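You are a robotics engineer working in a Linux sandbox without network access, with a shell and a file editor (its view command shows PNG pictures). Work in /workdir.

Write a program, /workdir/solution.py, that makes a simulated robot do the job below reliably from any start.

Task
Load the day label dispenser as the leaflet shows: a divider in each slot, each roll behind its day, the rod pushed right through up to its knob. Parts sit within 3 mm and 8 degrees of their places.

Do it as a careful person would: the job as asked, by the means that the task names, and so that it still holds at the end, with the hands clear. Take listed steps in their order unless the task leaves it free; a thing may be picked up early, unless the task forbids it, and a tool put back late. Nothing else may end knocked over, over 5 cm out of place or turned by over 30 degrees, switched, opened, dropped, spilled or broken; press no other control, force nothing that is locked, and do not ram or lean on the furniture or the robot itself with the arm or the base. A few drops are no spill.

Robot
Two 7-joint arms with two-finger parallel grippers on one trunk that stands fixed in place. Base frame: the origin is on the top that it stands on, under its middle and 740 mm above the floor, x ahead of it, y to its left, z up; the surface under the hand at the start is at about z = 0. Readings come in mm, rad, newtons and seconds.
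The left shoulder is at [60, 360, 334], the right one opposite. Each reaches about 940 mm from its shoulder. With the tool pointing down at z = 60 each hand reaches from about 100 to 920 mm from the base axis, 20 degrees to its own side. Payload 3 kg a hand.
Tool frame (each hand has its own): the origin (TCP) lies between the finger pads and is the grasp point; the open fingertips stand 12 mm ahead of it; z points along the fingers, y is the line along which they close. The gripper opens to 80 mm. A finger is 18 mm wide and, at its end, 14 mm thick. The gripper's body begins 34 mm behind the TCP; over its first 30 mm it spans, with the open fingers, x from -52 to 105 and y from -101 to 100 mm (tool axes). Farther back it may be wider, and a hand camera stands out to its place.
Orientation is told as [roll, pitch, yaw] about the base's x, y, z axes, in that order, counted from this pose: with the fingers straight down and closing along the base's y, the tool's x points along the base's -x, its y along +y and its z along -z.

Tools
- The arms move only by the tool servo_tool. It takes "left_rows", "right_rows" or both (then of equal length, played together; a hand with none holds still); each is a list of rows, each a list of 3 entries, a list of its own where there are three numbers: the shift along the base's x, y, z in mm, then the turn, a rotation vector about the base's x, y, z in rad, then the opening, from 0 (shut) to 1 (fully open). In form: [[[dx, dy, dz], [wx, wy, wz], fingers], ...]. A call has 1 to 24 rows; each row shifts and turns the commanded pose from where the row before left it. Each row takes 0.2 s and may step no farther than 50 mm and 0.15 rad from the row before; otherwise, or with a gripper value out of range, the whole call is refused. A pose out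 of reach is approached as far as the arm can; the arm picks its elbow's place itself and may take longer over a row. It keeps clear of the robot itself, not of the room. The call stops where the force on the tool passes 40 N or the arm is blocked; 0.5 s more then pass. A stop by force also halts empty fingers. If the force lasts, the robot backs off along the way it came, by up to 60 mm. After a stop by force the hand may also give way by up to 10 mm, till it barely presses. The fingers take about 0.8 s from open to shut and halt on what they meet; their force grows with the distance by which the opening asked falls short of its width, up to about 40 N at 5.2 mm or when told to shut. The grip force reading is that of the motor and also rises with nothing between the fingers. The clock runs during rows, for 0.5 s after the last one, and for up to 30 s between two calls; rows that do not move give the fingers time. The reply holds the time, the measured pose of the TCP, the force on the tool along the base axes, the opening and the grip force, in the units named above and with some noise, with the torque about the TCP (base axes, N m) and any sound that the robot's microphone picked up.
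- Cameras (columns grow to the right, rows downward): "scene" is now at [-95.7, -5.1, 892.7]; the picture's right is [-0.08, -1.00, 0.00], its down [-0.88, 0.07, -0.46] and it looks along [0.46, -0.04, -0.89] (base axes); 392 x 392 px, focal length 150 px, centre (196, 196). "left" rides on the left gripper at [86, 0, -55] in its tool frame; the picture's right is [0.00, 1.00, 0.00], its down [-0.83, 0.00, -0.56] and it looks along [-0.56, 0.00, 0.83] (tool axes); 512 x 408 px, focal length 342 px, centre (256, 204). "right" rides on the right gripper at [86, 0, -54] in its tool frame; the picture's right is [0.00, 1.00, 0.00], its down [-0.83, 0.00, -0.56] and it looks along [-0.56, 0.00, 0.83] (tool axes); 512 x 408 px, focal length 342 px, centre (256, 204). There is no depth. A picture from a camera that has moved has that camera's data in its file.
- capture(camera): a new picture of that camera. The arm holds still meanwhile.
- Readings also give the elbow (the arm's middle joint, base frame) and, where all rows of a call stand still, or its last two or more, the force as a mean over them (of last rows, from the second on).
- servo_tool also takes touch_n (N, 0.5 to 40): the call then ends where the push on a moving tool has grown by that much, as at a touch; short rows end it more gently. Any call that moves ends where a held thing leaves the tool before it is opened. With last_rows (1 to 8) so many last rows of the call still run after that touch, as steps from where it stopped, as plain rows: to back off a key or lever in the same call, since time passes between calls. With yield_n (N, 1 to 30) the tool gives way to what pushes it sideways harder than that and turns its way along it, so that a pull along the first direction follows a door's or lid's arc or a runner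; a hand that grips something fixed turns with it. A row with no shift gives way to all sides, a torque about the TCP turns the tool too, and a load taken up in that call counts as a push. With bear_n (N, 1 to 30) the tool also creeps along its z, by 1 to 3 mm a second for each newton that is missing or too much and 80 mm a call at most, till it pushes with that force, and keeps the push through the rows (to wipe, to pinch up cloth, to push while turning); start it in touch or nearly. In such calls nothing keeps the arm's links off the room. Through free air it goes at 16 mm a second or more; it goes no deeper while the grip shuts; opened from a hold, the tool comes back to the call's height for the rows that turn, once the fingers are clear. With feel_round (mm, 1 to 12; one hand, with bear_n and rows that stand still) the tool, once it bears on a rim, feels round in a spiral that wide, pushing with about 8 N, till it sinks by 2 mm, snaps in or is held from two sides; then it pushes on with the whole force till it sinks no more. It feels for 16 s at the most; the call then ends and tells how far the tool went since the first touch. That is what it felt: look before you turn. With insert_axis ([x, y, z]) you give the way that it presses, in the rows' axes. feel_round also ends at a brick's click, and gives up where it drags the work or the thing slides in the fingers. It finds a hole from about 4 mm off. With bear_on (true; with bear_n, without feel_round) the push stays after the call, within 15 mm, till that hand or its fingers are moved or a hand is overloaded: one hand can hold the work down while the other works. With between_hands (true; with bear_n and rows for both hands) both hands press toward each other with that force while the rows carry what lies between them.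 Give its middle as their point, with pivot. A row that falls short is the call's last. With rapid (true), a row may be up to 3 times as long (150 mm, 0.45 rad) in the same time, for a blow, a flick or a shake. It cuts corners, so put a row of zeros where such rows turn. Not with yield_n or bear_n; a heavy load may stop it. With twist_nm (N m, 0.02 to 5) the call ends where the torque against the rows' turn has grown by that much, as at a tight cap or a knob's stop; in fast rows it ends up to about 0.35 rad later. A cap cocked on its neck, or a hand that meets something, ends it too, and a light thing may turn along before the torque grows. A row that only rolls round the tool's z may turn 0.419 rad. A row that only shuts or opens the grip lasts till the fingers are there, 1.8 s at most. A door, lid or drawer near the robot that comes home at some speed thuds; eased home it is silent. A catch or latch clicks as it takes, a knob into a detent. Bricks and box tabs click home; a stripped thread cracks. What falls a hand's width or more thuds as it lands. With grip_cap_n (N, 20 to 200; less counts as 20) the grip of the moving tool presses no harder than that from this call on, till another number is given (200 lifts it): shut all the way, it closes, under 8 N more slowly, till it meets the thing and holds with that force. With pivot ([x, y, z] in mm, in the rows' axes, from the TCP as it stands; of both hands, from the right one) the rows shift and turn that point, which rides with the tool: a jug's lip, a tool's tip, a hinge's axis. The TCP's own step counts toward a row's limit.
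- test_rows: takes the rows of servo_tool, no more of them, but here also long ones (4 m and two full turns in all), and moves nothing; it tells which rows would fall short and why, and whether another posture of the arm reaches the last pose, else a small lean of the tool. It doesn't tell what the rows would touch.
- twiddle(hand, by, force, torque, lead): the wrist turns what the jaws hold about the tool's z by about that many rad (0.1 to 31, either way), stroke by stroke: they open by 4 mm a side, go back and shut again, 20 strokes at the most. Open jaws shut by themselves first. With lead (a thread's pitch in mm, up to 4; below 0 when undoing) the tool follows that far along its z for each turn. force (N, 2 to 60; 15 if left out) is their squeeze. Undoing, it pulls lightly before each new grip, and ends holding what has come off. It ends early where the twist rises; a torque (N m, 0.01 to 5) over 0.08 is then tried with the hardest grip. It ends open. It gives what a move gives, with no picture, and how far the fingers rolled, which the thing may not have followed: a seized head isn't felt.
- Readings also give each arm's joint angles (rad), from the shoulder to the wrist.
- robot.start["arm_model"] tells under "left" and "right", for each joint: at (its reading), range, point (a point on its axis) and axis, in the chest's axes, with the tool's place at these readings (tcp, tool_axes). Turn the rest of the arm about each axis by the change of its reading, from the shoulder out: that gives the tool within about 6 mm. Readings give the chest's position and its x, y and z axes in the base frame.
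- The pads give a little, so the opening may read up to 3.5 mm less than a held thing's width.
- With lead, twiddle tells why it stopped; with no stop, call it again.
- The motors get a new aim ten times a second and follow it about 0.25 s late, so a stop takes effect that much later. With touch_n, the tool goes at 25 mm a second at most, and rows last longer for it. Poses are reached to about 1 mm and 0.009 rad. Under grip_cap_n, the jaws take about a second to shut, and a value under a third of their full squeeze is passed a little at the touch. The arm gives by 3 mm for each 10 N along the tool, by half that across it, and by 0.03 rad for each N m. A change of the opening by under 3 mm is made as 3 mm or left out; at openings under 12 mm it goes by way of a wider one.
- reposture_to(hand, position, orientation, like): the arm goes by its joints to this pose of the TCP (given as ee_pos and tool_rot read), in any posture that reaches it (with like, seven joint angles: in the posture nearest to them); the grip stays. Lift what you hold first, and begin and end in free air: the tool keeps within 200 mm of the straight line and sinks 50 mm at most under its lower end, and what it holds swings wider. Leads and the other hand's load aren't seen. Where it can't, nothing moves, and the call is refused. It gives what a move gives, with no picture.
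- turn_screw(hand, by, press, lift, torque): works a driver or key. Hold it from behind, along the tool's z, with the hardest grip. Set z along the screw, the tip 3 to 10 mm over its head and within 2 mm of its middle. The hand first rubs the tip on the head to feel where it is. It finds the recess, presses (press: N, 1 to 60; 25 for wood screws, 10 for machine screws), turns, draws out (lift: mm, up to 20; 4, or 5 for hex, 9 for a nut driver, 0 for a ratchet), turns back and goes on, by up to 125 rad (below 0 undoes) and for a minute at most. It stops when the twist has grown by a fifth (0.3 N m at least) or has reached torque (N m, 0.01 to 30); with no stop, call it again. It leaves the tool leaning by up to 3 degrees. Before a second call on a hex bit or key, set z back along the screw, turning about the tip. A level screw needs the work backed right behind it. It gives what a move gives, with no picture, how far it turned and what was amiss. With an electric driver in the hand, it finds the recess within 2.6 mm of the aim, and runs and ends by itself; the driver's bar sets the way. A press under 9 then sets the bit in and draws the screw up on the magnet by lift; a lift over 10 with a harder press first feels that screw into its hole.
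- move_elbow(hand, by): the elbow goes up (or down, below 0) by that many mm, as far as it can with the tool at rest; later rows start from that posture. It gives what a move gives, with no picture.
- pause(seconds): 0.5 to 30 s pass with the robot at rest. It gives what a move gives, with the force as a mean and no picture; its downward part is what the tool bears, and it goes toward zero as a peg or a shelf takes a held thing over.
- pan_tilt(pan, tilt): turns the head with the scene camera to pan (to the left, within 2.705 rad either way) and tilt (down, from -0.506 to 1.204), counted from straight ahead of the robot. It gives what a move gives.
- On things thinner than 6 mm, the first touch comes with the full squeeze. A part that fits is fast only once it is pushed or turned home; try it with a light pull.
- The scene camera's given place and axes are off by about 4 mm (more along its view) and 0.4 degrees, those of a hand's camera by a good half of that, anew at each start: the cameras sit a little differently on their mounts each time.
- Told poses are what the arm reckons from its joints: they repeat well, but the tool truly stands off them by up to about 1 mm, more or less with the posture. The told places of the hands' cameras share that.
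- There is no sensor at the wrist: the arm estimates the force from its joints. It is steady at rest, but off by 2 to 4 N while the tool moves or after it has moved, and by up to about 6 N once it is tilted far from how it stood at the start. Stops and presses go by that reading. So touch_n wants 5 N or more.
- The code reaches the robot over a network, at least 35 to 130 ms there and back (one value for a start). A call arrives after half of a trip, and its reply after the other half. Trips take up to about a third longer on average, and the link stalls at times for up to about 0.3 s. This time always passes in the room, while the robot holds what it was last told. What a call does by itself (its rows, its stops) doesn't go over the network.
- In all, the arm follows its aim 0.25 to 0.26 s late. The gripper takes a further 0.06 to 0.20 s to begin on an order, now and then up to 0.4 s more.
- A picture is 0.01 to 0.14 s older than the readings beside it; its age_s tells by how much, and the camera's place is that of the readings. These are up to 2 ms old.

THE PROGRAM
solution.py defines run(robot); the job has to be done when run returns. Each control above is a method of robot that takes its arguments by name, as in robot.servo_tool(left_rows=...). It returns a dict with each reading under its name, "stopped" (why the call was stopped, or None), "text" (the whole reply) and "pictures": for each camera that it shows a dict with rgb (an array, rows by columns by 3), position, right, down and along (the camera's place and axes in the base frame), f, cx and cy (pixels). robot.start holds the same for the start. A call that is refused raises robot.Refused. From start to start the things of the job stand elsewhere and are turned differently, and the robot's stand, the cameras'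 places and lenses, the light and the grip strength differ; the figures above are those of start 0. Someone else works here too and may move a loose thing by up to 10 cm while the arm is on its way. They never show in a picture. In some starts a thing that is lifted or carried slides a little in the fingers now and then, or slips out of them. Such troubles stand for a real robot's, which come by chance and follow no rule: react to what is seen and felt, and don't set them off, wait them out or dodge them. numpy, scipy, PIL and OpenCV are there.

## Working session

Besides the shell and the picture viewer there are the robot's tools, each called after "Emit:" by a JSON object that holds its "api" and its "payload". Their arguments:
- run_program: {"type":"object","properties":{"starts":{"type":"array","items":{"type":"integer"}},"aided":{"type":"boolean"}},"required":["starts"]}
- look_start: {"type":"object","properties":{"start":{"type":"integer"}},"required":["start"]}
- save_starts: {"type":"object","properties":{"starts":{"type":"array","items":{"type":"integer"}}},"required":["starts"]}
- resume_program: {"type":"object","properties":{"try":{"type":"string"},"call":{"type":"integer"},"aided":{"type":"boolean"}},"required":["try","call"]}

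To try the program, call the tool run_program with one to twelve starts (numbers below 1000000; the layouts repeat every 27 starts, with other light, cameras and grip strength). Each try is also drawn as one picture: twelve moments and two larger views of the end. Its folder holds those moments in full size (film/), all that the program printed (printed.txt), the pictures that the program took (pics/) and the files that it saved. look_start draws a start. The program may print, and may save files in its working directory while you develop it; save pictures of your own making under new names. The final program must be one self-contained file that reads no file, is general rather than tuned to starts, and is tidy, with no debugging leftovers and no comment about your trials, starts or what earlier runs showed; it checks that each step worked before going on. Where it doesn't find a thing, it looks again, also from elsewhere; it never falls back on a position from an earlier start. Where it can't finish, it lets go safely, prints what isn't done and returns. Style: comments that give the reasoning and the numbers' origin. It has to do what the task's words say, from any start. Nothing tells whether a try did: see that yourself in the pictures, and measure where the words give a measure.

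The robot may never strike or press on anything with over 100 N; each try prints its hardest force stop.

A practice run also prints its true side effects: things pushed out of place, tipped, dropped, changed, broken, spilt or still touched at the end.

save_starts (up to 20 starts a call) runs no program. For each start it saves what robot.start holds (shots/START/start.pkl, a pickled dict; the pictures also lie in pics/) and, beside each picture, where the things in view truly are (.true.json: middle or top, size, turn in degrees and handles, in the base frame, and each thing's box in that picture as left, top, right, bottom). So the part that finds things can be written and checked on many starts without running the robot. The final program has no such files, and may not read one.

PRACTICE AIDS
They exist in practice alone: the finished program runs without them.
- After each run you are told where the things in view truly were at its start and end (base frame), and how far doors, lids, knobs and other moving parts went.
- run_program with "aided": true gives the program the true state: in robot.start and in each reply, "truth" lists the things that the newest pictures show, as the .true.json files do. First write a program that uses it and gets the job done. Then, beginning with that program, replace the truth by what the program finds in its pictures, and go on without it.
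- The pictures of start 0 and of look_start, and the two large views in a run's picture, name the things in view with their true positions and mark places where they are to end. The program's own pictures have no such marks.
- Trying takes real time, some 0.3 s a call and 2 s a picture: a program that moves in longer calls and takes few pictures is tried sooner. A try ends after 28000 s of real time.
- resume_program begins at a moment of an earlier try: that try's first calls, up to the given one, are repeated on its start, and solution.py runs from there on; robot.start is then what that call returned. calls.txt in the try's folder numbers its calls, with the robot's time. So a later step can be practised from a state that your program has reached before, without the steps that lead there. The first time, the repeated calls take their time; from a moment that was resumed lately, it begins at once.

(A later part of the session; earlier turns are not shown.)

View /tmp/a.png

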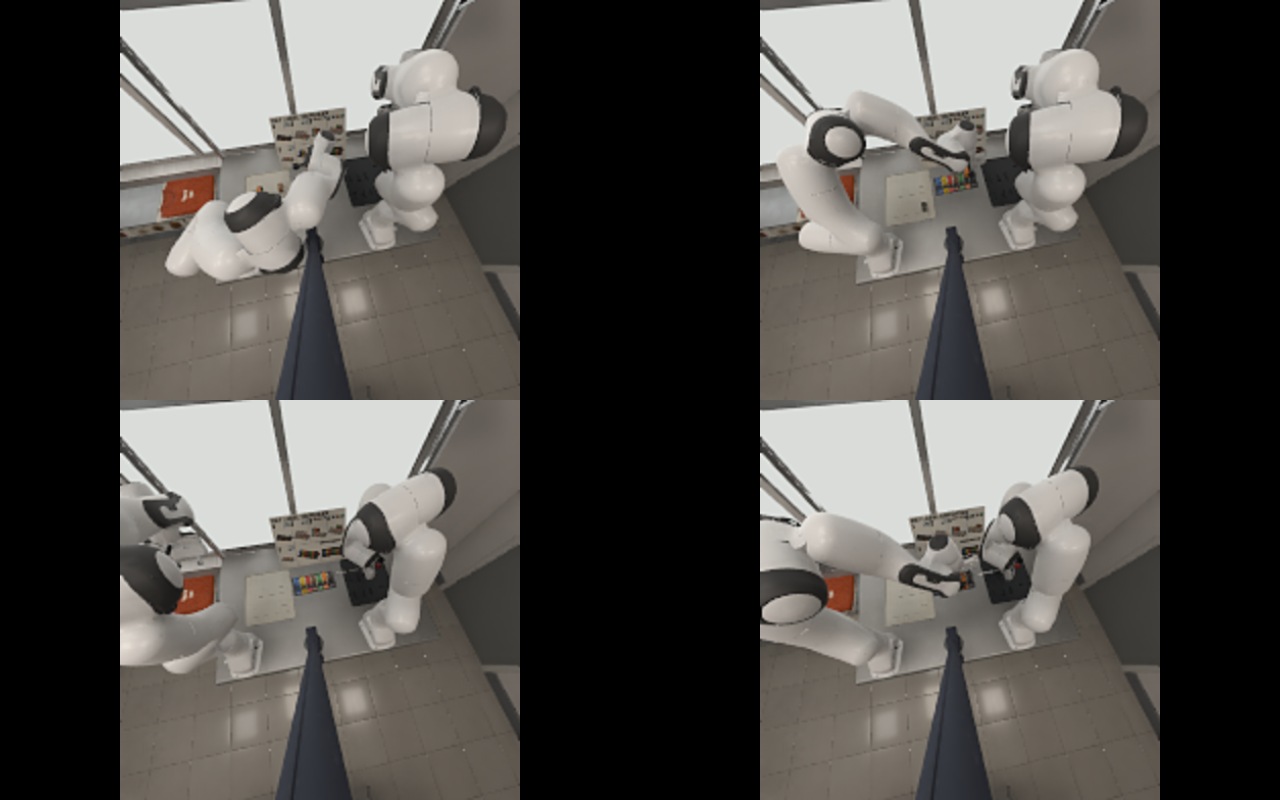

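```bash
cd /workdir; ls; ls dev; wc -l dev/p*.py; cat dev/build.sh; cat dev/p1_vision.py
```

```text
dev
pics
runs
shots
solution.py
start0
aided.py
base.py
build.sh
chk.py
dbg.py
e_drop.py
e_grip.py
e_q.py
e_rod.py
fell.py
m1.py
m2.py
m3.py
m4.py
mont.py
old_p1.py
old_p2.py
old_p3.py
p1_vision.py
p2_hand.py
p3_job.py
p9_debug.py
pk.py
show.py
t1.py
t10.py
t11.py
t12.py
t13.py
t14.py
t2.py
t3.py
t4.py
t5.py
t6.py
t7.py
t8.py
t9.py
vis.py
  492 dev/p1_vision.py
  187 dev/p2_hand.py
  633 dev/p3_job.py
   79 dev/p9_debug.py
   13 dev/pk.py
 1404 total
#!/bin/sh
cd /workdir; cat dev/p1_vision.py dev/p2_hand.py dev/p3_job.py dev/p9_debug.py $1 > solution.py; python -m pyflakes solution.py 2>/dev/null; python -c "import ast;ast.parse(open('solution.py').read())"
import contextlib
import itertools

import cv2
import numpy as np
from scipy.optimize import least_squares
from scipy.spatial import ConvexHull
from scipy.spatial.transform import Rotation

# ---------------------------------------------------------------- the parts
# Lengths are in mm and were measured in calibrated hand-camera pictures.
# Dispenser frame: origin on the counter under the middle of the rod's line,
# X to the back, Y toward Monday, Z up. Dividers and rolls have their origin in
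# their hole and y along it; the rod has its origin at its tip, y toward it.
DAYS = ("Monday", "Tuesday", "Wednesday", "Thursday", "Friday", "Saturday", "Sunday")
COLOURS = np.array([(30, 70, 170), (215, 185, 25), (175, 35, 35), (100, 60, 40),
                    (35, 115, 50), (205, 100, 25)], float)  # Monday to Saturday; Sunday is black
PITCH = 33.0                                      # from one day's bay to the next
LABEL_HALF = 15.1                                 # half the width of a day's patch on the front
LABEL_EDGES = ((-60.34, 12.76), (-41.79, 29.60))  # (X, Z) of its lower and upper edge
SLOT_RIM = 31.0                                   # height of the slots' mouths
DIVIDER_SEAT = 46.0                               # height of a seated divider's hole
DIVIDER_FOOT = 41.0                               # from its hole down to its lower edge
DIVIDER_HALF = 33.0                               # half its width; the slot is 1.3 longer than the divider
ROLL_SEAT = 45.0                                  # height of a seated roll's axis
ROLL_RADIUS, ROLL_HALF = 26.5, 13.0
WALL = 121.0                                      # |Y| of the end walls' outer faces
HOLE = 45.5                                       # height of the rod's holes in them
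SHAFT, SHAFT_RADIUS = 256.0, 4.5                  # from the rod's tip to its knob
KNOB, KNOB_RADIUS = 26.0, 12.0
TRAY = 4.0                                        # a tray's floor over the counter

X, Y, Z = np.eye(3)


def unit(v):
    return v / np.maximum(np.linalg.norm(v, axis=-1, keepdims=True), 1e-9)


def turn(vector):
    return Rotation.from_rotvec(vector).as_matrix()


class Pose:
    """A place and three axes (the columns of R)."""

    def __init__(self, p=(0, 0, 0), R=np.eye(3)):
        self.p, self.R = np.array(p, float), np.array(R, float)

    def __call__(self, points):
        return np.asarray(points, float) @ self.R.T + self.p

    def __matmul__(self, other):
        return Pose(self(other.p), self.R @ other.R)

    def inverse(self):
        return Pose(-self.p @ self.R, self.R.T)

    def shifted(self, by):
        return Pose(self.p + by, self.R)

    def nudged(self, six):
        """Shifted and turned in its own axes."""
        return self @ Pose(six[:3], turn(six[3:6]))

    @property
    def yaw(self):
        return np.arctan2(-self.R[0, 1], self.R[1, 1])


def upright(p, yaw):
    return Pose(p, turn(Z * yaw))


# A shape tells, for an eye at a given place in the part's frame, the convex
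# pieces whose outlines show. Each comes with the way (in RGB) in which the
# picture changes from outside to inside, or with None where that isn't known.
LIGHTER = unit(np.ones(3))
TINTS = unit(COLOURS - COLOURS.mean(1, keepdims=True))


def ring(radius, count=32):
    angles = np.arange(count) * 2 * np.pi / count
    return radius * np.c_[np.cos(angles), np.sin(angles)]


def prism(outline, y0, y1):
    return np.array([(x, y, z) for y in (y0, y1) for x, z in outline])


def label_shape(eye):
    return [(prism(LABEL_EDGES, (3 - k) * PITCH - LABEL_HALF, (3 - k) * PITCH + LABEL_HALF), TINTS[k])
            for k in range(6)]


# A 66 x 26 foot with square corners that tapers to an arc of radius 23 round the hole; 3 thick.
DIVIDER = prism(np.r_[ring(23.0)[:17], [(s * DIVIDER_HALF, z) for s in (-1, 1) for z in (-15, -DIVIDER_FOOT)]],
                -1.5, 1.5)


def divider_shape(eye):
    return [(DIVIDER, LIGHTER)]


def seated_divider_shape(eye):
    return [(DIVIDER[DIVIDER[:, 2] > -DIVIDER_FOOT], LIGHTER)]  # its foot is hidden in the slot


def roll_shape(day):
    def shape(eye):
        # The colour ends 1.5 short of a side, at a white margin, unless the coloured side itself shows.
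        ends = [s * (ROLL_HALF if s * eye[1] > 2 * ROLL_HALF else ROLL_HALF - 1.5) for s in (-1, 1)]
        return [(prism(ring(ROLL_RADIUS), *ends), TINTS[day] if day < 6 else -LIGHTER)]
    return shape


ROD_KNOB = prism(ring(KNOB_RADIUS, 16), -SHAFT - KNOB, -SHAFT)
ROD_SHAFT = np.r_[prism(ring(SHAFT_RADIUS, 16), -SHAFT, -5), prism(ring(1.5, 8), -5, 0)]


def rod_shape(eye):
    return [(ROD_KNOB, TINTS[2]), (ROD_SHAFT, None)]  # the steel mirrors whatever is around it


# The dispenser as an obstacle: its base and its two end walls.
DISPENSER = [prism([(-62, 0), (-62, 12), (-41, SLOT_RIM), (45, SLOT_RIM), (45, 0)], -130, 130)] + [
    prism([(s * x, z) for s in (-1, 1) for x, z in ((36, SLOT_RIM), (22, 56), (10, 66))], side * 114, side * WALL)
    for side in (-1, 1)]

# A finger's dark pad, with its rounded tip, in the tool's frame when the gripper is fully open.
PAD = [(-9.3, -5.2), (9.3, -5.2)] + [(x + 4.2 * np.sign(x + 1e-6), z + 7) for x, z in ring(5.0, 24)[:13]]
PADS = [prism(PAD, s * 40.4, s * 49.1) for s in (-1, 1)]


# ---------------------------------------------------------------- seeing
FINGER_ROW = 280  # the fingers hide picture rows beyond this one


class View:
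    """A hand camera's picture, with its colour cast and exposure taken out."""

    def __init__(self, picture, mount=Pose()):
        u, _, v = np.linalg.svd(np.array([picture[k] for k in ("right", "down", "along")]).T)
        self.told = Pose(picture["position"], u @ v)
        self.camera = self.told @ mount
        self.f, self.centre = picture["f"], np.array([picture["cx"], picture["cy"]]) - 0.5
        rgb = cv2.GaussianBlur(picture["rgb"].astype(np.float32), (0, 0), 0.7)
        self.size = np.array(rgb.shape[1::-1])
        pixels = rgb[::4, ::4].reshape(-1, 3) + 1
        grey = pixels.mean(1)
        # Counter and trays are grey and fill most of any picture.
        cast = np.median((pixels / grey[:, None])[(grey > np.percentile(grey, 30)) & (grey < 245)], axis=0)
        self.rgb = (rgb / cast * 200 / np.percentile(grey, 95)).astype(np.float32)
        self.grey = self.rgb.mean(2)
        self.tint = self.rgb - self.grey[:, :, None]
        self.strength = np.linalg.norm(self.tint, axis=2)

    def project(self, points):
        q = self.camera.inverse()(points)
        return self.centre + self.f * q[..., :2] / np.maximum(q[..., 2:], 1.0)

    def at_height(self, pixels, z):
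        """Where the sight lines through these pixels pass the height z."""
        camera, pixels = self.camera, np.asarray(pixels, float)
        rays = np.concatenate([(pixels - self.centre) / self.f, np.ones_like(pixels[..., :1])], -1) @ camera.R.T
        return camera.p + rays * (z - camera.p[2]) / np.minimum(rays[..., 2:], -0.05)

    def shows(self, pixels, margin=4, rows=FINGER_ROW):
        return ((pixels > margin) & (pixels < np.minimum(self.size - 1 - margin, (np.inf, rows)))).all(-1)

    def sample(self, pixels):
        pixels = np.asarray(pixels, np.float32)
        return cv2.remap(self.rgb, pixels[..., 0], pixels[..., 1], cv2.INTER_LINEAR, borderMode=cv2.BORDER_REPLICATE)

    def steps(self, pixels, inward, ways, reach):
        """Offset and height of the clearest colour step across each outline point."""
        s = np.arange(-reach - 1, reach + 1.01, 0.5)
        line = pixels[:, None] + s[:, None] * inward[:, None]
        along = inward[:, None, ::-1] * (1, -1)
        profile = sum(self.sample(line + side * along) for side in (-1, 0, 1)) / 3
        change = profile[:, 2:] - profile[:, :-2]
        rise = np.where(ways.any(1)[:, None], (change * ways[:, None]).sum(2), np.linalg.norm(change, axis=2))
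        peaks = rise[:, 1:-1] * ((rise[:, 1:-1] >= rise[:, :-2]) & (rise[:, 1:-1] >= rise[:, 2:]))
        k = np.argmax(peaks / (1 + (s[2:-2] / reach) ** 2), axis=1)  # of two like steps the nearer is meant
        a, b, c = (rise[np.arange(len(k)), k + d] for d in (0, 1, 2))
        offset = s[2:-2][k] + 0.5 * np.clip(0.5 * (a - c) / np.minimum(a - 2 * b + c, -1e-6), -1, 1)
        return offset, peaks[np.arange(len(k)), k]

    def outline(self, shape, pose, rows=FINGER_ROW):
        """Points every 3 pixels on the shape's outline: in the part, in the picture, inward, and their colour way."""
        found = []
        for corners, way in shape(pose.inverse()(self.camera.p)):
            depth = self.camera.inverse()(pose(corners))[:, 2]
            if depth.min() < 10:
                continue
            pixels = self.project(pose(corners))
            a = ConvexHull(pixels, qhull_options="QJ").vertices
            b = np.roll(a, -1)
            length = np.linalg.norm(pixels[b] - pixels[a], axis=1)
            ends = np.cumsum(length)
            marks = np.arange(1.5, ends[-1], max(3.0, ends[-1] / 600))
            side = np.searchsorted(ends, marks)
            a, b, t = a[side], b[side], 1 - (ends[side] - marks) / length[side]
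            t = t * depth[a] / (t * depth[a] + (1 - t) * depth[b])  # even steps in the picture, not in the part
            points = corners[a] + t[:, None] * (corners[b] - corners[a])
            inward = unit(pixels[b] - pixels[a])[:, ::-1] * (-1, 1)
            ways = np.tile(np.zeros(3) if way is None else way, (len(t), 1))
            found.append(np.c_[points, self.project(pose(points)), inward, ways])
        found = np.concatenate(found + [np.zeros((0, 10))])
        return np.split(found[self.shows(found[:, 3:5], rows=rows)], (3, 5, 7), axis=1)


def grid(*spans):
    """All combinations of values; each span is (largest value either way, step)."""
    axes = [np.arange(-reach, reach + 1e-9, step) for reach, step in spans]
    return np.stack(np.meshgrid(*axes), -1).reshape(-1, len(spans))


def search(view, shape, pose, shifts, rows=FINGER_ROW):
    """The pose, moved by that one of the shifts (in its own axes) at which the shape's outline shows best."""
    points, _, inward, ways = view.outline(shape, pose, rows)
    if not len(points):
        return pose
    pixels = view.project(pose(points + shifts[:, None]))
    rise = ((view.sample(pixels + 2 * inward) - view.sample(pixels - 2 * inward)) * ways).sum(2)
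    # The root keeps a short, bright stretch from outweighing a long, faint one.
    return pose @ Pose(shifts[np.sqrt(np.maximum(rise, 0)).mean(1).argmax()])


def fit(views, shape, pose, spread, reaches=(6, 4, 2, 2), rows=FINGER_ROW):
    """Moves a shape until its outline lies on the edges in the pictures.

    spread tells how far it may be off (mm and rad in its own axes; 0 holds it),
    reaches how many pixels away edges are sought in each round.
    Gives the pose and the share of the outline that lies on an edge.
    """
    spread = np.array(spread, float)
    free, x, share = spread > 0, np.zeros(6), 0.0

    def misses(values, seen):
        x[free] = values * spread[free]
        now = pose.nudged(x)
        return np.concatenate([((view.project(now(points)) - pixels) * inward).sum(1)
                               for view, points, pixels, inward in seen] + [0.5 * values])

    for reach in reaches:
        seen, total = [], 0
        for view in views:
            points, pixels, inward, ways = view.outline(shape, pose.nudged(x), rows)
            total += len(points)
            if len(points):
                offset, height = view.steps(pixels, inward, ways, reach)
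                clear = height > 4  # twice the grain of a noisy camera
                seen.append((view, points[clear], (pixels + offset[:, None] * inward)[clear], inward[clear]))
        if sum(len(points) for _, points, _, _ in seen) < 15:
            return pose, 0.0
        result = least_squares(misses, x[free] / spread[free], args=(seen,), loss="soft_l1", f_scale=0.5, max_nfev=12)
        share = np.sum(np.abs(misses(result.x, seen)[:-free.sum()]) < 1.0) / total
    return pose.nudged(x), share


def find_mount(view, lens):
    """How the camera sits against its told place, from where the open fingers show; None if they don't.

    lens is the told camera in the tool's frame. The camera's tilt can't be told from
    a shift here, but at 0.003 rad it is worth 0.3 mm at the distances that matter.
    """
    def shape(eye):
        return [(lens.inverse()(pad), -LIGHTER) for pad in PADS]

    pose = search(view, shape, view.told, grid((7.5, 0.75), (7.5, 0.75), (13.5, 1.5)), np.inf)
    pose, share = fit([view], shape, pose, (3, 3, 5, 0, 0, 0.005), (3, 2, 2), np.inf)
    return pose.inverse() @ view.told if share > 0.6 else None


def disc(width):
    return cv2.getStructuringElement(cv2.MORPH_ELLIPSE, (width, width))


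def filled(view, hull):
    return cv2.fillConvexPoly(np.zeros(view.grey.shape, np.uint8), hull.astype(np.int32), 1) > 0


def blobs(view, mask, z, areas, gap=0.0, solid=0.0):
    """Outlines (pixels) of the patches of a mask whose area, if they lie at height z, is within areas (mm^2).

    Gaps of up to gap mm within a patch are bridged.
    """
    mask = mask[:FINGER_ROW].astype(np.uint8)
    width = int(gap * view.f / (view.camera.p[2] - z)) | 1
    mask = cv2.morphologyEx(mask, cv2.MORPH_CLOSE, disc(width))
    found = []
    for contour in cv2.findContours(mask, cv2.RETR_LIST, cv2.CHAIN_APPROX_SIMPLE)[0]:
        if cv2.contourArea(contour, oriented=True) > 0:  # a hole's outline runs the other way round
            continue
        hull = cv2.convexHull(contour)[:, 0].astype(float)
        if cv2.contourArea(contour) < solid * cv2.contourArea(hull.astype(np.float32)):
            continue
        if len(hull) > 2 and areas[0] < cv2.contourArea(view.at_height(hull, z)[:, :2].astype(np.float32)) < areas[1]:
            found.append(hull)
    return found


def day_of(view, hull):
    """The day whose colour a blob has. Hue decides, as it stays the same where a colour blurs into white or grey."""
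    inside = filled(view, hull)
    strength = np.percentile(view.strength[inside], 70)  # the rest may be print, margins or core
    day = int(np.argmax(TINTS @ np.median(view.tint[inside & (view.strength >= strength)], axis=0)))
    if strength < 16:
        return 6
    return (5 if strength > 70 else 3) if day in (3, 5) else day  # brown is a weak orange: 40 against 120


def day_blobs(view, day, z, areas, gap):
    """The blobs of a day's colour. How far a colour bleeds hangs on the camera, so several cuts are tried."""
    if day == 6:
        masks = [(view.grey < level) & (view.strength < 20) for level in (50, 75, 110)]
    else:
        hue = np.isin((view.tint @ TINTS.T).argmax(2), (3, 5) if day in (3, 5) else day)
        masks = [hue & (view.strength > level) for level in (16, 32, 56)]
    return [hull for mask in masks for hull in blobs(view, mask, z, areas, gap) if day_of(view, hull) == day]


def middle(hull):
    return np.array(cv2.minAreaRect(hull.astype(np.float32))[0])


def match_blobs(sightings, shape, pose, spread):
    """Moves a shape until it spans its blob in each (view, blob) in 24 directions. Gives the pose and the miss in mm."""
    directions, spread = ring(1.0, 24), np.array(spread, float)
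    free, x = spread > 0, np.zeros(6)
    spans = [(view, shape(pose.inverse()(view.camera.p))[0][0], (hull @ directions.T).max(0) + 0.5)
             for view, hull in sightings]

    def misses(values):
        x[free] = values * spread[free]
        now = pose.nudged(x)
        return np.concatenate([(view.project(now(corners)) @ directions.T).max(0) - span
                               for view, corners, span in spans] + [0.3 * values])

    result = least_squares(misses, np.zeros(free.sum()), loss="soft_l1", max_nfev=25, ftol=1e-3)
    view = sightings[0][0]
    miss = np.abs(misses(result.x)[:-free.sum()]).mean() * np.linalg.norm(pose.p - view.camera.p) / view.f
    return pose.nudged(x), miss


def find_dispenser(view):
    """The dispenser's pose from the row of day patches on its front, or None."""
    x, z = np.mean(LABEL_EDGES, axis=0)
    patches = [(day, view.at_height(middle(hull), z)) for day in range(6)
               for hull in day_blobs(view, day, z, (200, 1100), gap=0)]  # one is 30 x 25
    best, best_share = None, 0.6
    for day, a in patches:
        for other, b in patches:
            if 2 <= other - day <= 3 and abs(np.linalg.norm(a - b) - (other - day) * PITCH) < 6:
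                R = turn(Z * np.arctan2(b[0] - a[0], a[1] - b[1]))
                guess = Pose(a - R @ (x, (3 - day) * PITCH, z), R)
                if best is None or np.linalg.norm(guess.p - best.p) > 8:
                    pose, share = fit([view], label_shape, guess, (5, 5, 5, 0, 0, 0.1))
                    if share > best_share and abs(pose.p[2]) < 15:
                        best, best_share = pose, share
    return best


FLAT = turn(X * np.pi / 2)      # lays a divider or roll on its side
FLIP = Pose(R=turn(Z * np.pi))  # swaps its two like faces


class Part:
    """How to find a divider or a roll, be it standing, lying or leaning."""

    def guesses(self, view, hull):
        """Standing and lying poses for a blob, each with the spread that keeps it so."""
        for yaw in np.arange(4) * np.pi / 4:
            yield upright(view.at_height(middle(hull), TRAY + self.foot), yaw), (30, 30, 0, 0, 0, 1)
        for yaw in self.lying_yaws:
            lying = Pose(view.at_height(middle(hull), TRAY + self.thickness / 2), turn(Z * yaw) @ FLAT)
            yield lying, (30, 0, 30, 0, 1, 0)

    def find(self, view, hulls=None):
        """(miss in mm, pose, blob) for what may be such a part: the likeliest first, and one for each place."""
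        found = []
        for hull in self.blobs(view) if hulls is None else hulls:
            pose, miss = min((match_blobs([(view, hull)], self.shape, *guess) for guess in self.guesses(view, hull)),
                             key=lambda match: match[1])
            found.append((miss, pose, hull))
        found.sort(key=lambda match: match[0])
        return [match for k, match in enumerate(found)
                if all(np.linalg.norm(middle(match[2]) - middle(better[2])) > 10 for better in found[:k])]

    def measure(self, views, near):
        """The pose of the part near a point, from two close pictures, and the share of its outline that shows."""
        sightings = []
        for view in views:
            hulls = [hull for hull in self.blobs(view)
                     if cv2.pointPolygonTest(hull.astype(np.float32), view.project(near), True) > -25]
            sightings += [(view, hull) for _, _, hull in self.find(view, hulls)[:1]]
        if len(sightings) < len(views):
            return None, 0.0
        spread = np.array([1, 1, 1, 0.03, 0.03 * (self.spins == 1), 0.03])
        matches = [match_blobs(sightings, self.shape, guess, 20 * spread) for guess, _ in self.guesses(*sightings[0])]
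        matches.sort(key=lambda match: match[1])
        pose, share = max((fit(views, self.shape, guess, 3 * spread, (4, 3, 2, 2)) for guess, _ in matches[:3]),
                          key=lambda result: result[1])
        # What stands or lies within a few degrees of square most likely does so exactly.
        axis = pose.R[:, 1]
        if abs(axis[2]) < 0.07 and (self.spins > 1 or pose.R[2, 2] > 0.997):
            square = fit(views, self.shape, upright(pose.p, pose.yaw), (3, 3, 3, 0, 0, 0.1), (3, 2, 2))
        elif abs(axis[2]) > 0.99:
            level = Pose(pose.p, turn(np.cross(axis, Z * np.sign(axis[2]))) @ pose.R)
            square = fit(views, self.shape, level, spread * (3, 3, 3, 0, 3, 0), (3, 2, 2))
        else:
            return pose, share
        return square if square[1] > share - 0.08 else (pose, share)


class Divider(Part):
    name, thickness, foot, across = "divider", 3.0, DIVIDER_FOOT, 2 * DIVIDER_HALF
    spins, lying_yaws = 1, np.arange(6) * np.pi / 3
    corners, shape = DIVIDER, staticmethod(divider_shape)

    def blobs(self, view):
        # Their tray shows at 40 to 75 and their shaded side at 100 or more. On the counter they are
        # only some 20 lighter, so there a divider is sought as a smooth patch with an edge all round.
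        masks = [view.grey > level for level in (85, 110, 140, 185)]
        smooth = cv2.GaussianBlur(view.grey, (0, 0), 1.0)
        slope = np.hypot(*np.gradient(smooth))
        for level in (1.0, 1.5, 2.5, 4.0):
            _, patches = cv2.connectedComponents(cv2.erode(((slope < level) & (smooth > 100)).astype(np.uint8), None))
            masks += [cv2.dilate((patches == k).astype(np.uint8), disc(7))  # the edge itself is given back
                      for k in 1 + np.flatnonzero(np.bincount(patches.ravel())[1:] > 400)]
        return [hull for mask in masks for hull in blobs(view, mask, 25, (100, 4800), solid=0.7)]


class Roll(Part):
    thickness, foot, across = 2 * ROLL_HALF, ROLL_RADIUS, 2 * ROLL_RADIUS
    spins, lying_yaws = 24, (0.0,)
    corners = prism(ring(ROLL_RADIUS), -ROLL_HALF, ROLL_HALF)

    def __init__(self, day):
        self.day, self.name, self.shape = day, f"{DAYS[day]} roll", roll_shape(day)

    def fills(self, view, hull):
        """Whether a patch looks like this roll. An empty bay is as black as Sunday, but has no light print or core."""
        inner = filled(view, 0.65 * hull + 0.35 * middle(hull))
        return day_of(view, hull) == self.day and (self.day < 6 or np.mean(view.grey[inner] > 110) > 0.03)

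    def blobs(self, view):
        return [hull for hull in day_blobs(view, self.day, 35, (600, 3800), gap=7) if self.fills(view, hull)]


def best_shaft(views, starts, ends):
    """Of the lines from starts to ends, the index of the one that shows both edges of the shaft best, and how well."""
    starts, ends = np.broadcast_arrays(starts, ends)
    points = starts[:, None] + np.linspace(0.03, 0.95, 30)[:, None] * (ends - starts)[:, None]
    score = 0
    for view in views:
        side = unit(np.cross((ends - starts)[:, None], points - view.camera.p))
        steps = []
        for sign in (-1, 1):
            outer, inner = (view.project(points + sign * side * (SHAFT_RADIUS + d)) for d in (1.5, -1.5))
            steps.append(np.abs(view.sample(outer) - view.sample(inner)).mean(2) * view.shows(outer))
        # The root keeps a short, bright stretch from outweighing a long, faint one.
        score = score + np.sqrt(np.minimum(*steps)).mean(1) / len(views)
    return score.argmax(), score.max()


def rod_pose(knob_end, tip):
    along = unit(tip - knob_end)
    across = unit(np.cross(along, Z))
    return Pose(knob_end + SHAFT * along, np.c_[across, along, np.cross(across, along)])


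def rod_from_knob(views, knob, yaws, tilts):
    """The rod's pose among the given directions from the knob's middle, and how well its shaft shows."""
    yaw, tilt = (a.ravel() for a in np.meshgrid(yaws, tilts))
    along = np.c_[-np.sin(yaw) * np.cos(tilt), np.cos(yaw) * np.cos(tilt), np.sin(tilt)]
    starts, ends = knob + along * KNOB / 2, knob + along * (KNOB / 2 + SHAFT)
    best, score = best_shaft(views, starts, ends)
    return rod_pose(starts[best], ends[best]), score


def find_knobs(view):
    return [middle(hull) for hull in day_blobs(view, 2, 18, (300, 1300), gap=3)]  # one is 24 x 26


def meeting_point(views, pixels):
    """The point nearest to the sight lines through one pixel of each view."""
    eyes = [view.camera.p for view in views]
    rays = [unit(view.at_height(pixel, 0) - eye) for view, pixel, eye in zip(views, pixels, eyes)]
    across = [np.eye(3) - np.outer(ray, ray) for ray in rays]
    return np.linalg.solve(sum(across), sum(a @ eye for a, eye in zip(across, eyes)))
```

```bash
cd /workdir; cat dev/p2_hand.py; cat dev/p9_debug.py; cat dev/e_rod.py dev/e_q.py
```

```text
# ---------------------------------------------------------------- moving
DOWN = np.diag([-1.0, 1.0, -1.0])  # the tool's axes with the fingers straight down
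OPEN = 80.0
LEAN = 0.55  # leaning out this far, a hand reaches close to its shoulder and its camera looks straight down
TRAVEL = 135.0  # from this height a carried part passes 10 over the highest thing on the counter, a seated roll


class Trouble(Exception):
    """A step went wrong; it is worth looking again and starting the step over."""


class Slipped(Trouble):
    pass


def tool(p, pitch=0.0, yaw=0.0, roll=0.0):
    return Pose(p, turn(Z * yaw) @ turn(Y * pitch) @ turn(X * roll) @ DOWN)


def spin_between(a, b):
    return Rotation.from_matrix(b.R @ a.R.T).as_rotvec()


def skin(corners):
    """Points some 5 mm apart on the surface of a convex body."""
    spans = [np.linspace(low, high, int((high - low) / 5) + 2) for low, high in zip(corners.min(0), corners.max(0))]
    points = np.stack(np.meshgrid(*spans), -1).reshape(-1, 3)
    planes = ConvexHull(corners).equations
    outside = (points @ planes[:, :3].T + planes[:, 3]).max(1)
    return np.r_[corners, points[(outside < 0.1) & (outside > -4)]]


def clearance(pose, opening, points):
    """How many mm a hand at this pose stays clear of the points and of the counter with its trays."""
    # Boxes in the tool's frame, each from one corner to the other: palm, body, camera and wrist; then the fingers.
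    body = [((-20, -101, -50), (20, 101, -34)), ((-32, -101, -105), (32, 101, -50)),
            ((32, -22, -88), (110, 22, -45)), ((-52, -52, -200), (52, 52, -105))]
    fingers = [((-9, side * opening / 2, back), (9, side * (opening / 2 + thickness), front)) for side in (-1, 1)
               for thickness, back, front in ((14, -8, 12), (21, -20, -8), (27, -34, -20))]
    boxes = np.array(body + fingers)
    centres, halves = boxes.mean(1), np.abs(boxes[:, 1] - boxes[:, 0]) / 2
    gaps = (np.abs(pose.inverse()(points)[:, None] - centres) - halves).max(2)
    heights = pose(centres)[:, 2] - halves @ np.abs(pose.R[2])
    # The body has to stay over the trays' rims; the fingertips may come down on the counter, as they go by feel.
    return min(gaps.min(initial=np.inf), heights[:len(body)].min() - 20, heights[len(body):].min() + 8)


class Hand:
    def __init__(self, robot, name, readings):
        self.robot, self.name, self.readings = robot, name, readings
        self.side = 1 if name == "left" else -1
        self.shoulder = np.array([60.0, 360.0 * self.side, 334.0])
        self.aim, self.opening = self.pose, OPEN
        view = View(robot.start["pictures"][name])
        self.lens = self.pose.inverse() @ view.told
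        self.mount = find_mount(view, self.lens)
        self.held = None  # the held part's pose in the tool's frame
        self.grip, self.held_width = None, 0.0

    @property
    def pose(self):
        rotation = Rotation.from_euler("xyz", self.readings[self.name + "_tool_rot"]).as_matrix()
        return Pose(self.readings[self.name + "_ee_pos"], rotation @ DOWN)

    @property
    def width(self):
        return self.readings[self.name + "_gripper_width"]

    def rows(self, poses):
        return {self.name + "_rows": [[(b.p - a.p).tolist(), spin_between(a, b).tolist(), self.opening / OPEN]
                                      for a, b in zip([self.aim] + list(poses), poses)]}

    def heading(self, pose):
        """The pose as place, lean (a rotation vector) and yaw. The yaw is counted within the wrist's range,
        whose middle lies 45 degrees inward of the direction in which the arm points."""
        axis = np.cross(-Z, pose.R[:, 2])
        lean = unit(axis) * np.arctan2(np.linalg.norm(axis), -pose.R[2, 2])
        centre = np.arctan2(*(pose.p - self.shoulder)[1::-1]) - self.side * np.pi / 4
        yaw = centre + (Pose(R=turn(-lean) @ pose.R).yaw - centre + np.pi) % (2 * np.pi) - np.pi
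        return np.r_[pose.p, lean, yaw]

    def path(self, poses, step, angle):
        """Steps of at most step mm and angle rad through the poses, turning the way round that the wrist can."""
        path, start = [], self.heading(self.aim)
        for pose in poses:
            change = self.heading(pose) - start
            if abs(change[6]) > 5.8:  # more than the wrist's whole range: a small turn across the count's seam
                change[6] -= np.sign(change[6]) * 2 * np.pi
            count = int(max(np.linalg.norm(change[:3]) / step, (np.linalg.norm(change[3:6]) + abs(change[6])) / angle)) + 1
            for mark in start + np.arange(1, count + 1)[:, None] / count * change:
                path.append(Pose(mark[:3], turn(mark[3:6]) @ turn(Z * mark[6]) @ DOWN))
            start = mark
        return path

    def reaches(self, *poses):
        """Only the ends of rows are tested, so the way is cut into as many as one call takes."""
        paths = (self.path(poses, step, step / 200) for step in (60, 90, 130, 200, 400, 4000))
        try:
            rows = self.rows(next(path for path in paths if len(path) <= 24))
            return "every row is in reach" in self.robot.test_rows(**rows)["text"]
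        except self.robot.Refused:
            return False

    def play(self, poses, step, **limits):
        """Moves through the poses in rows of at most step mm. Tells whether it got to the last."""
        path = self.path(poses, step, 0.14)
        for first in range(0, len(path), 24):
            part = path[first:first + 24]
            self.readings.update(self.robot.servo_tool(**self.rows(part), **limits))
            stopped = self.readings["stopped"] or ""
            # A row that is out of reach ends the call without a word, so the pose has to tell.
            arrived = (not stopped and np.linalg.norm(self.pose.p - part[-1].p) < 5
                       and np.linalg.norm(spin_between(self.pose, part[-1])) < 0.06)
            self.aim = part[-1] if arrived else self.pose
            if self.held is not None and ("left the tool" in stopped or self.width < self.held_width / 2):
                self.held = None
                raise Slipped("the part slipped out of the fingers")
            if not arrived:
                return False
        return True

    def go(self, *poses, step=45.0, rest=0):
        """A move through free air; rest adds rows that stand still, in which the arm settles."""
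        if not self.play(poses + poses[-1:] * rest, step):
            raise Trouble(f"the {self.name} hand didn't get where it was sent")

    def feel(self, pose, force=10.0, slack=2.0):
        """Moves gently until it touches. Gives the distance that is left.

        The force reading jumps by some newtons as the arm starts and stops,
        so a touch counts only once a second try gets no farther.
        """
        left = np.inf
        for _ in range(5):
            arrived = self.play((pose,), 5.0, touch_n=force)
            before, left = left, np.linalg.norm(self.pose.p - pose.p)
            if arrived or left < slack or before - left < 1.0:
                break
        return left

    def open(self, opening):
        self.held, self.opening = None, opening
        self.play((self.aim,), 1.0)

    def grasp(self, part, thickness):
        """Shuts the fingers on a part and checks by their opening that they have it."""
        self.open(0.0)
        if not max(thickness - 3.5, 1.2) < self.width < thickness + 2:  # the pads give by up to 3.5
            return False
        self.held, self.held_width = self.pose.inverse() @ part, self.width
        return True

    def holding_at(self, part):
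        """The tool pose that puts the held part at this pose."""
        return part @ self.held.inverse()

    def above(self, pose, z=TRAVEL):
        """The pose raised to a height, and moved outward if the wrist would come within 295 of the shoulder's axis."""
        outward = (pose((0, 0, -210)) - self.shoulder) * (1, 1, 0)
        return pose.shifted(Z * max(z - pose.p[2], 0) + unit(outward) * np.clip(295 - np.linalg.norm(outward), 0, 50))

    def rise(self, z=TRAVEL):
        if self.aim.p[2] < z - 5:
            self.go(self.aim.shifted(Z * min(z - self.aim.p[2], 40)), self.above(self.aim, z), step=30)

    def eye_at(self, place, pitch=LEAN, yaw=0.0, roll=0.0):
        """The tool pose that puts the camera at this place."""
        return tool(place, pitch, yaw, roll) @ Pose(-self.lens.p)

    def eye_on(self, target, distance, pitch=LEAN, yaw=0.0, roll=0.0):
        """The tool pose from which the target shows in the middle of what the fingers leave free."""
        sight = tool(target, pitch, yaw, roll).R @ self.lens.R @ unit(np.array([0, -0.15, 1]))
        return self.eye_at(target - distance * sight, pitch, yaw, roll)

    def look(self):
        view = View(self.robot.capture(camera=self.name)["pictures"][self.name], self.mount or Pose())
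        view.tool = view.told @ self.lens.inverse()
        return view

    def look_from(self, *poses):
        self.go(*poses, rest=1)
        view = self.look()
        if np.linalg.norm(view.tool.p - self.aim.p) > 2:  # more than the arm's lag: the count of rows is off
            self.aim = view.tool
        return view


# ======== development only
import pickle, time, traceback
np.set_printoptions(suppress=True, linewidth=200, precision=2)
DBG = {'truth': None, 'n': 0, 'file': open('log.txt', 'w'), 't': 0}
def fmt(a):
    if isinstance(a, Pose): return '<%s %s>' % (np.round(a.p, 2), np.round(np.degrees(Rotation.from_matrix(a.R).as_rotvec()), 2))
    if isinstance(a, (float, np.floating)): return '%.2f' % a
    if isinstance(a, np.ndarray): return np.array2string(a, precision=4)
    return str(a)
def log(*a):
    DBG['file'].write('[%d %.0fs] ' % (DBG['n'], DBG['t']) + ' '.join(fmt(x) for x in a) + '\n'); DBG['file'].flush()
_look = Hand.look
def look(self):
    v = _look(self)
    e = v.tool.p - self.aim.p; w = spin_between(self.aim, v.tool)
    if np.linalg.norm(e) > OFF or np.linalg.norm(w) > OFF / 100: log('   off', self.name, np.round(e, 1), np.round(w, 3))
    pickle.dump({'told': (v.told.p, v.told.R), 'mount': ((self.mount or Pose()).p, (self.mount or Pose()).R), 'hand': self.name, 'pic': DBG['pic'], 'truth': DBG['truth'],
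                 'tool': (v.tool.p, v.tool.R), 'held': None if self.held is None else (self.held.p, self.held.R)}, open('v%03d.pkl' % DBG['n'], 'wb'))
    return v
Hand.look = look
class Spy:
    def __init__(s, robot):
        s.r = robot; s.start = dict(robot.start); s.Refused = robot.Refused
        s.start['pictures'] = dict(s.start.get('pictures') or {})
        for h in ('left', 'right'):
            if h not in s.start['pictures']: s.start['pictures'][h] = s.capture(camera=h)['pictures'][h]
        if 'left_ee_pos' not in s.start: s.start.update(s.pause(seconds=0.5))
    def __getattr__(s, name):
        def call(**kw):
            r = getattr(s.r, name)(**kw); DBG['n'] += 1
            if 'truth' in r: DBG['truth'] = r['truth']
            DBG['t'] = r.get('time_s', DBG['t'])
            if name == 'capture': DBG['pic'] = r['pictures'][kw['camera']]
            elif name == 'test_rows':
                if 'every row is in reach' not in r['text']: log('   test', r['text'][:150].replace('\n', ' '))
            else:
                extra = [l[:90] for l in r['text'].split('\n') if not l.startswith(('left', 'right', 'chest', 'head', 'time'))]
                h = 'left' if 'left_rows' in kw or kw.get('hand') == 'left' else 'right'
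                if extra: log('   !', extra, r[h + '_force'], r[h + '_ee_pos'])
            return r
        return call
SKIP = (); OFF = 0.0
def report():
    T = DBG['truth'] or []
    D = [t for t in T if t['name'] == 'day label dispenser']
    if not D: return
    P = upright(np.array(D[0]['centre']) * (1, 1, 0), np.radians(D[0]['yaw'] + 90)) @ Pose((8.9, 0, 0))
    for t in T:
        if 'tray' not in t['name'] and 'leaflet' not in t['name']: log('  TRUE', t['name'], np.round(P.inverse()(t['centre']), 1), t['yaw'] - D[0]['yaw'], t['tilt'])
_run = run
def run(robot):
    try: _run(Spy(robot))
    except Exception: log(traceback.format_exc()); raise
    finally: report()
# ---- practice only: let go of a carried part at a random moment
DROP = {'p': 0.0, 'span': (0.3, 8.5), 'at': None, 'rng': None, 'kinds': 'drx', 'max': 99, 'n': 0}
_grasp = Hand.grasp
def grasp(self, *a, **k):
    ok = _grasp(self, *a, **k); DROP['at'] = None
    kind = 'd' if self.width < 5 else 'x' if self.width < 12 else 'r' if self.width < 30 else 'o'
    if DROP['rng'] is None: DROP['rng'] = np.random.default_rng(int(abs(self.mount.p[0]) * 1e5) + DROP.get('seed', 0))
    if ok and kind in DROP['kinds'] and DROP['n'] < DROP['max'] and DROP['rng'].random() < DROP['p']:
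        DROP['at'] = DBG['t'] + DROP['rng'].uniform(*DROP['span']); DROP['hand'] = self
    return ok
Hand.grasp = grasp
def servo_tool(s, **kw):
    call = Spy.__getattr__(s, 'servo_tool'); h = DROP.get('hand')
    if DROP['at'] is not None and h.held is not None and h.name + '_rows' in kw:
        rows = kw[h.name + '_rows']; k = max(0, int((DROP['at'] - DBG['t']) / 0.2))
        if k < len(rows):
            DROP['at'] = None; DROP['n'] += 1
            rows = [list(r) for r in rows[:k + 2]]
            for r in rows[k:]: r[2] = (h.width + 12) / 80
            r = call(**{**kw, h.name + '_rows': rows + [[[0, 0, 0], [0, 0, 0], rows[-1][2]]] * 2}); log('INJECTED DROP at', np.array(r[h.name + '_ee_pos']))
            return call(**{h.name + '_rows': [[[0, 0, 0], [0, 0, 0], 0]]})
    return call(**kw)
Spy.servo_tool = servo_tool
OFF = 2.0
def do(self):
    self.slots = [True] * 6; self.bays = [True] * 7
    for hand in self.hands:
        if hand.width < 79: hand.open(OPEN)
    self.use(self.right); self.seek_dispenser()
    self.attempt(self.load_rod)
    self.attempt(self.settle_rolls)
Job.do = do
OFF = 2.0
```

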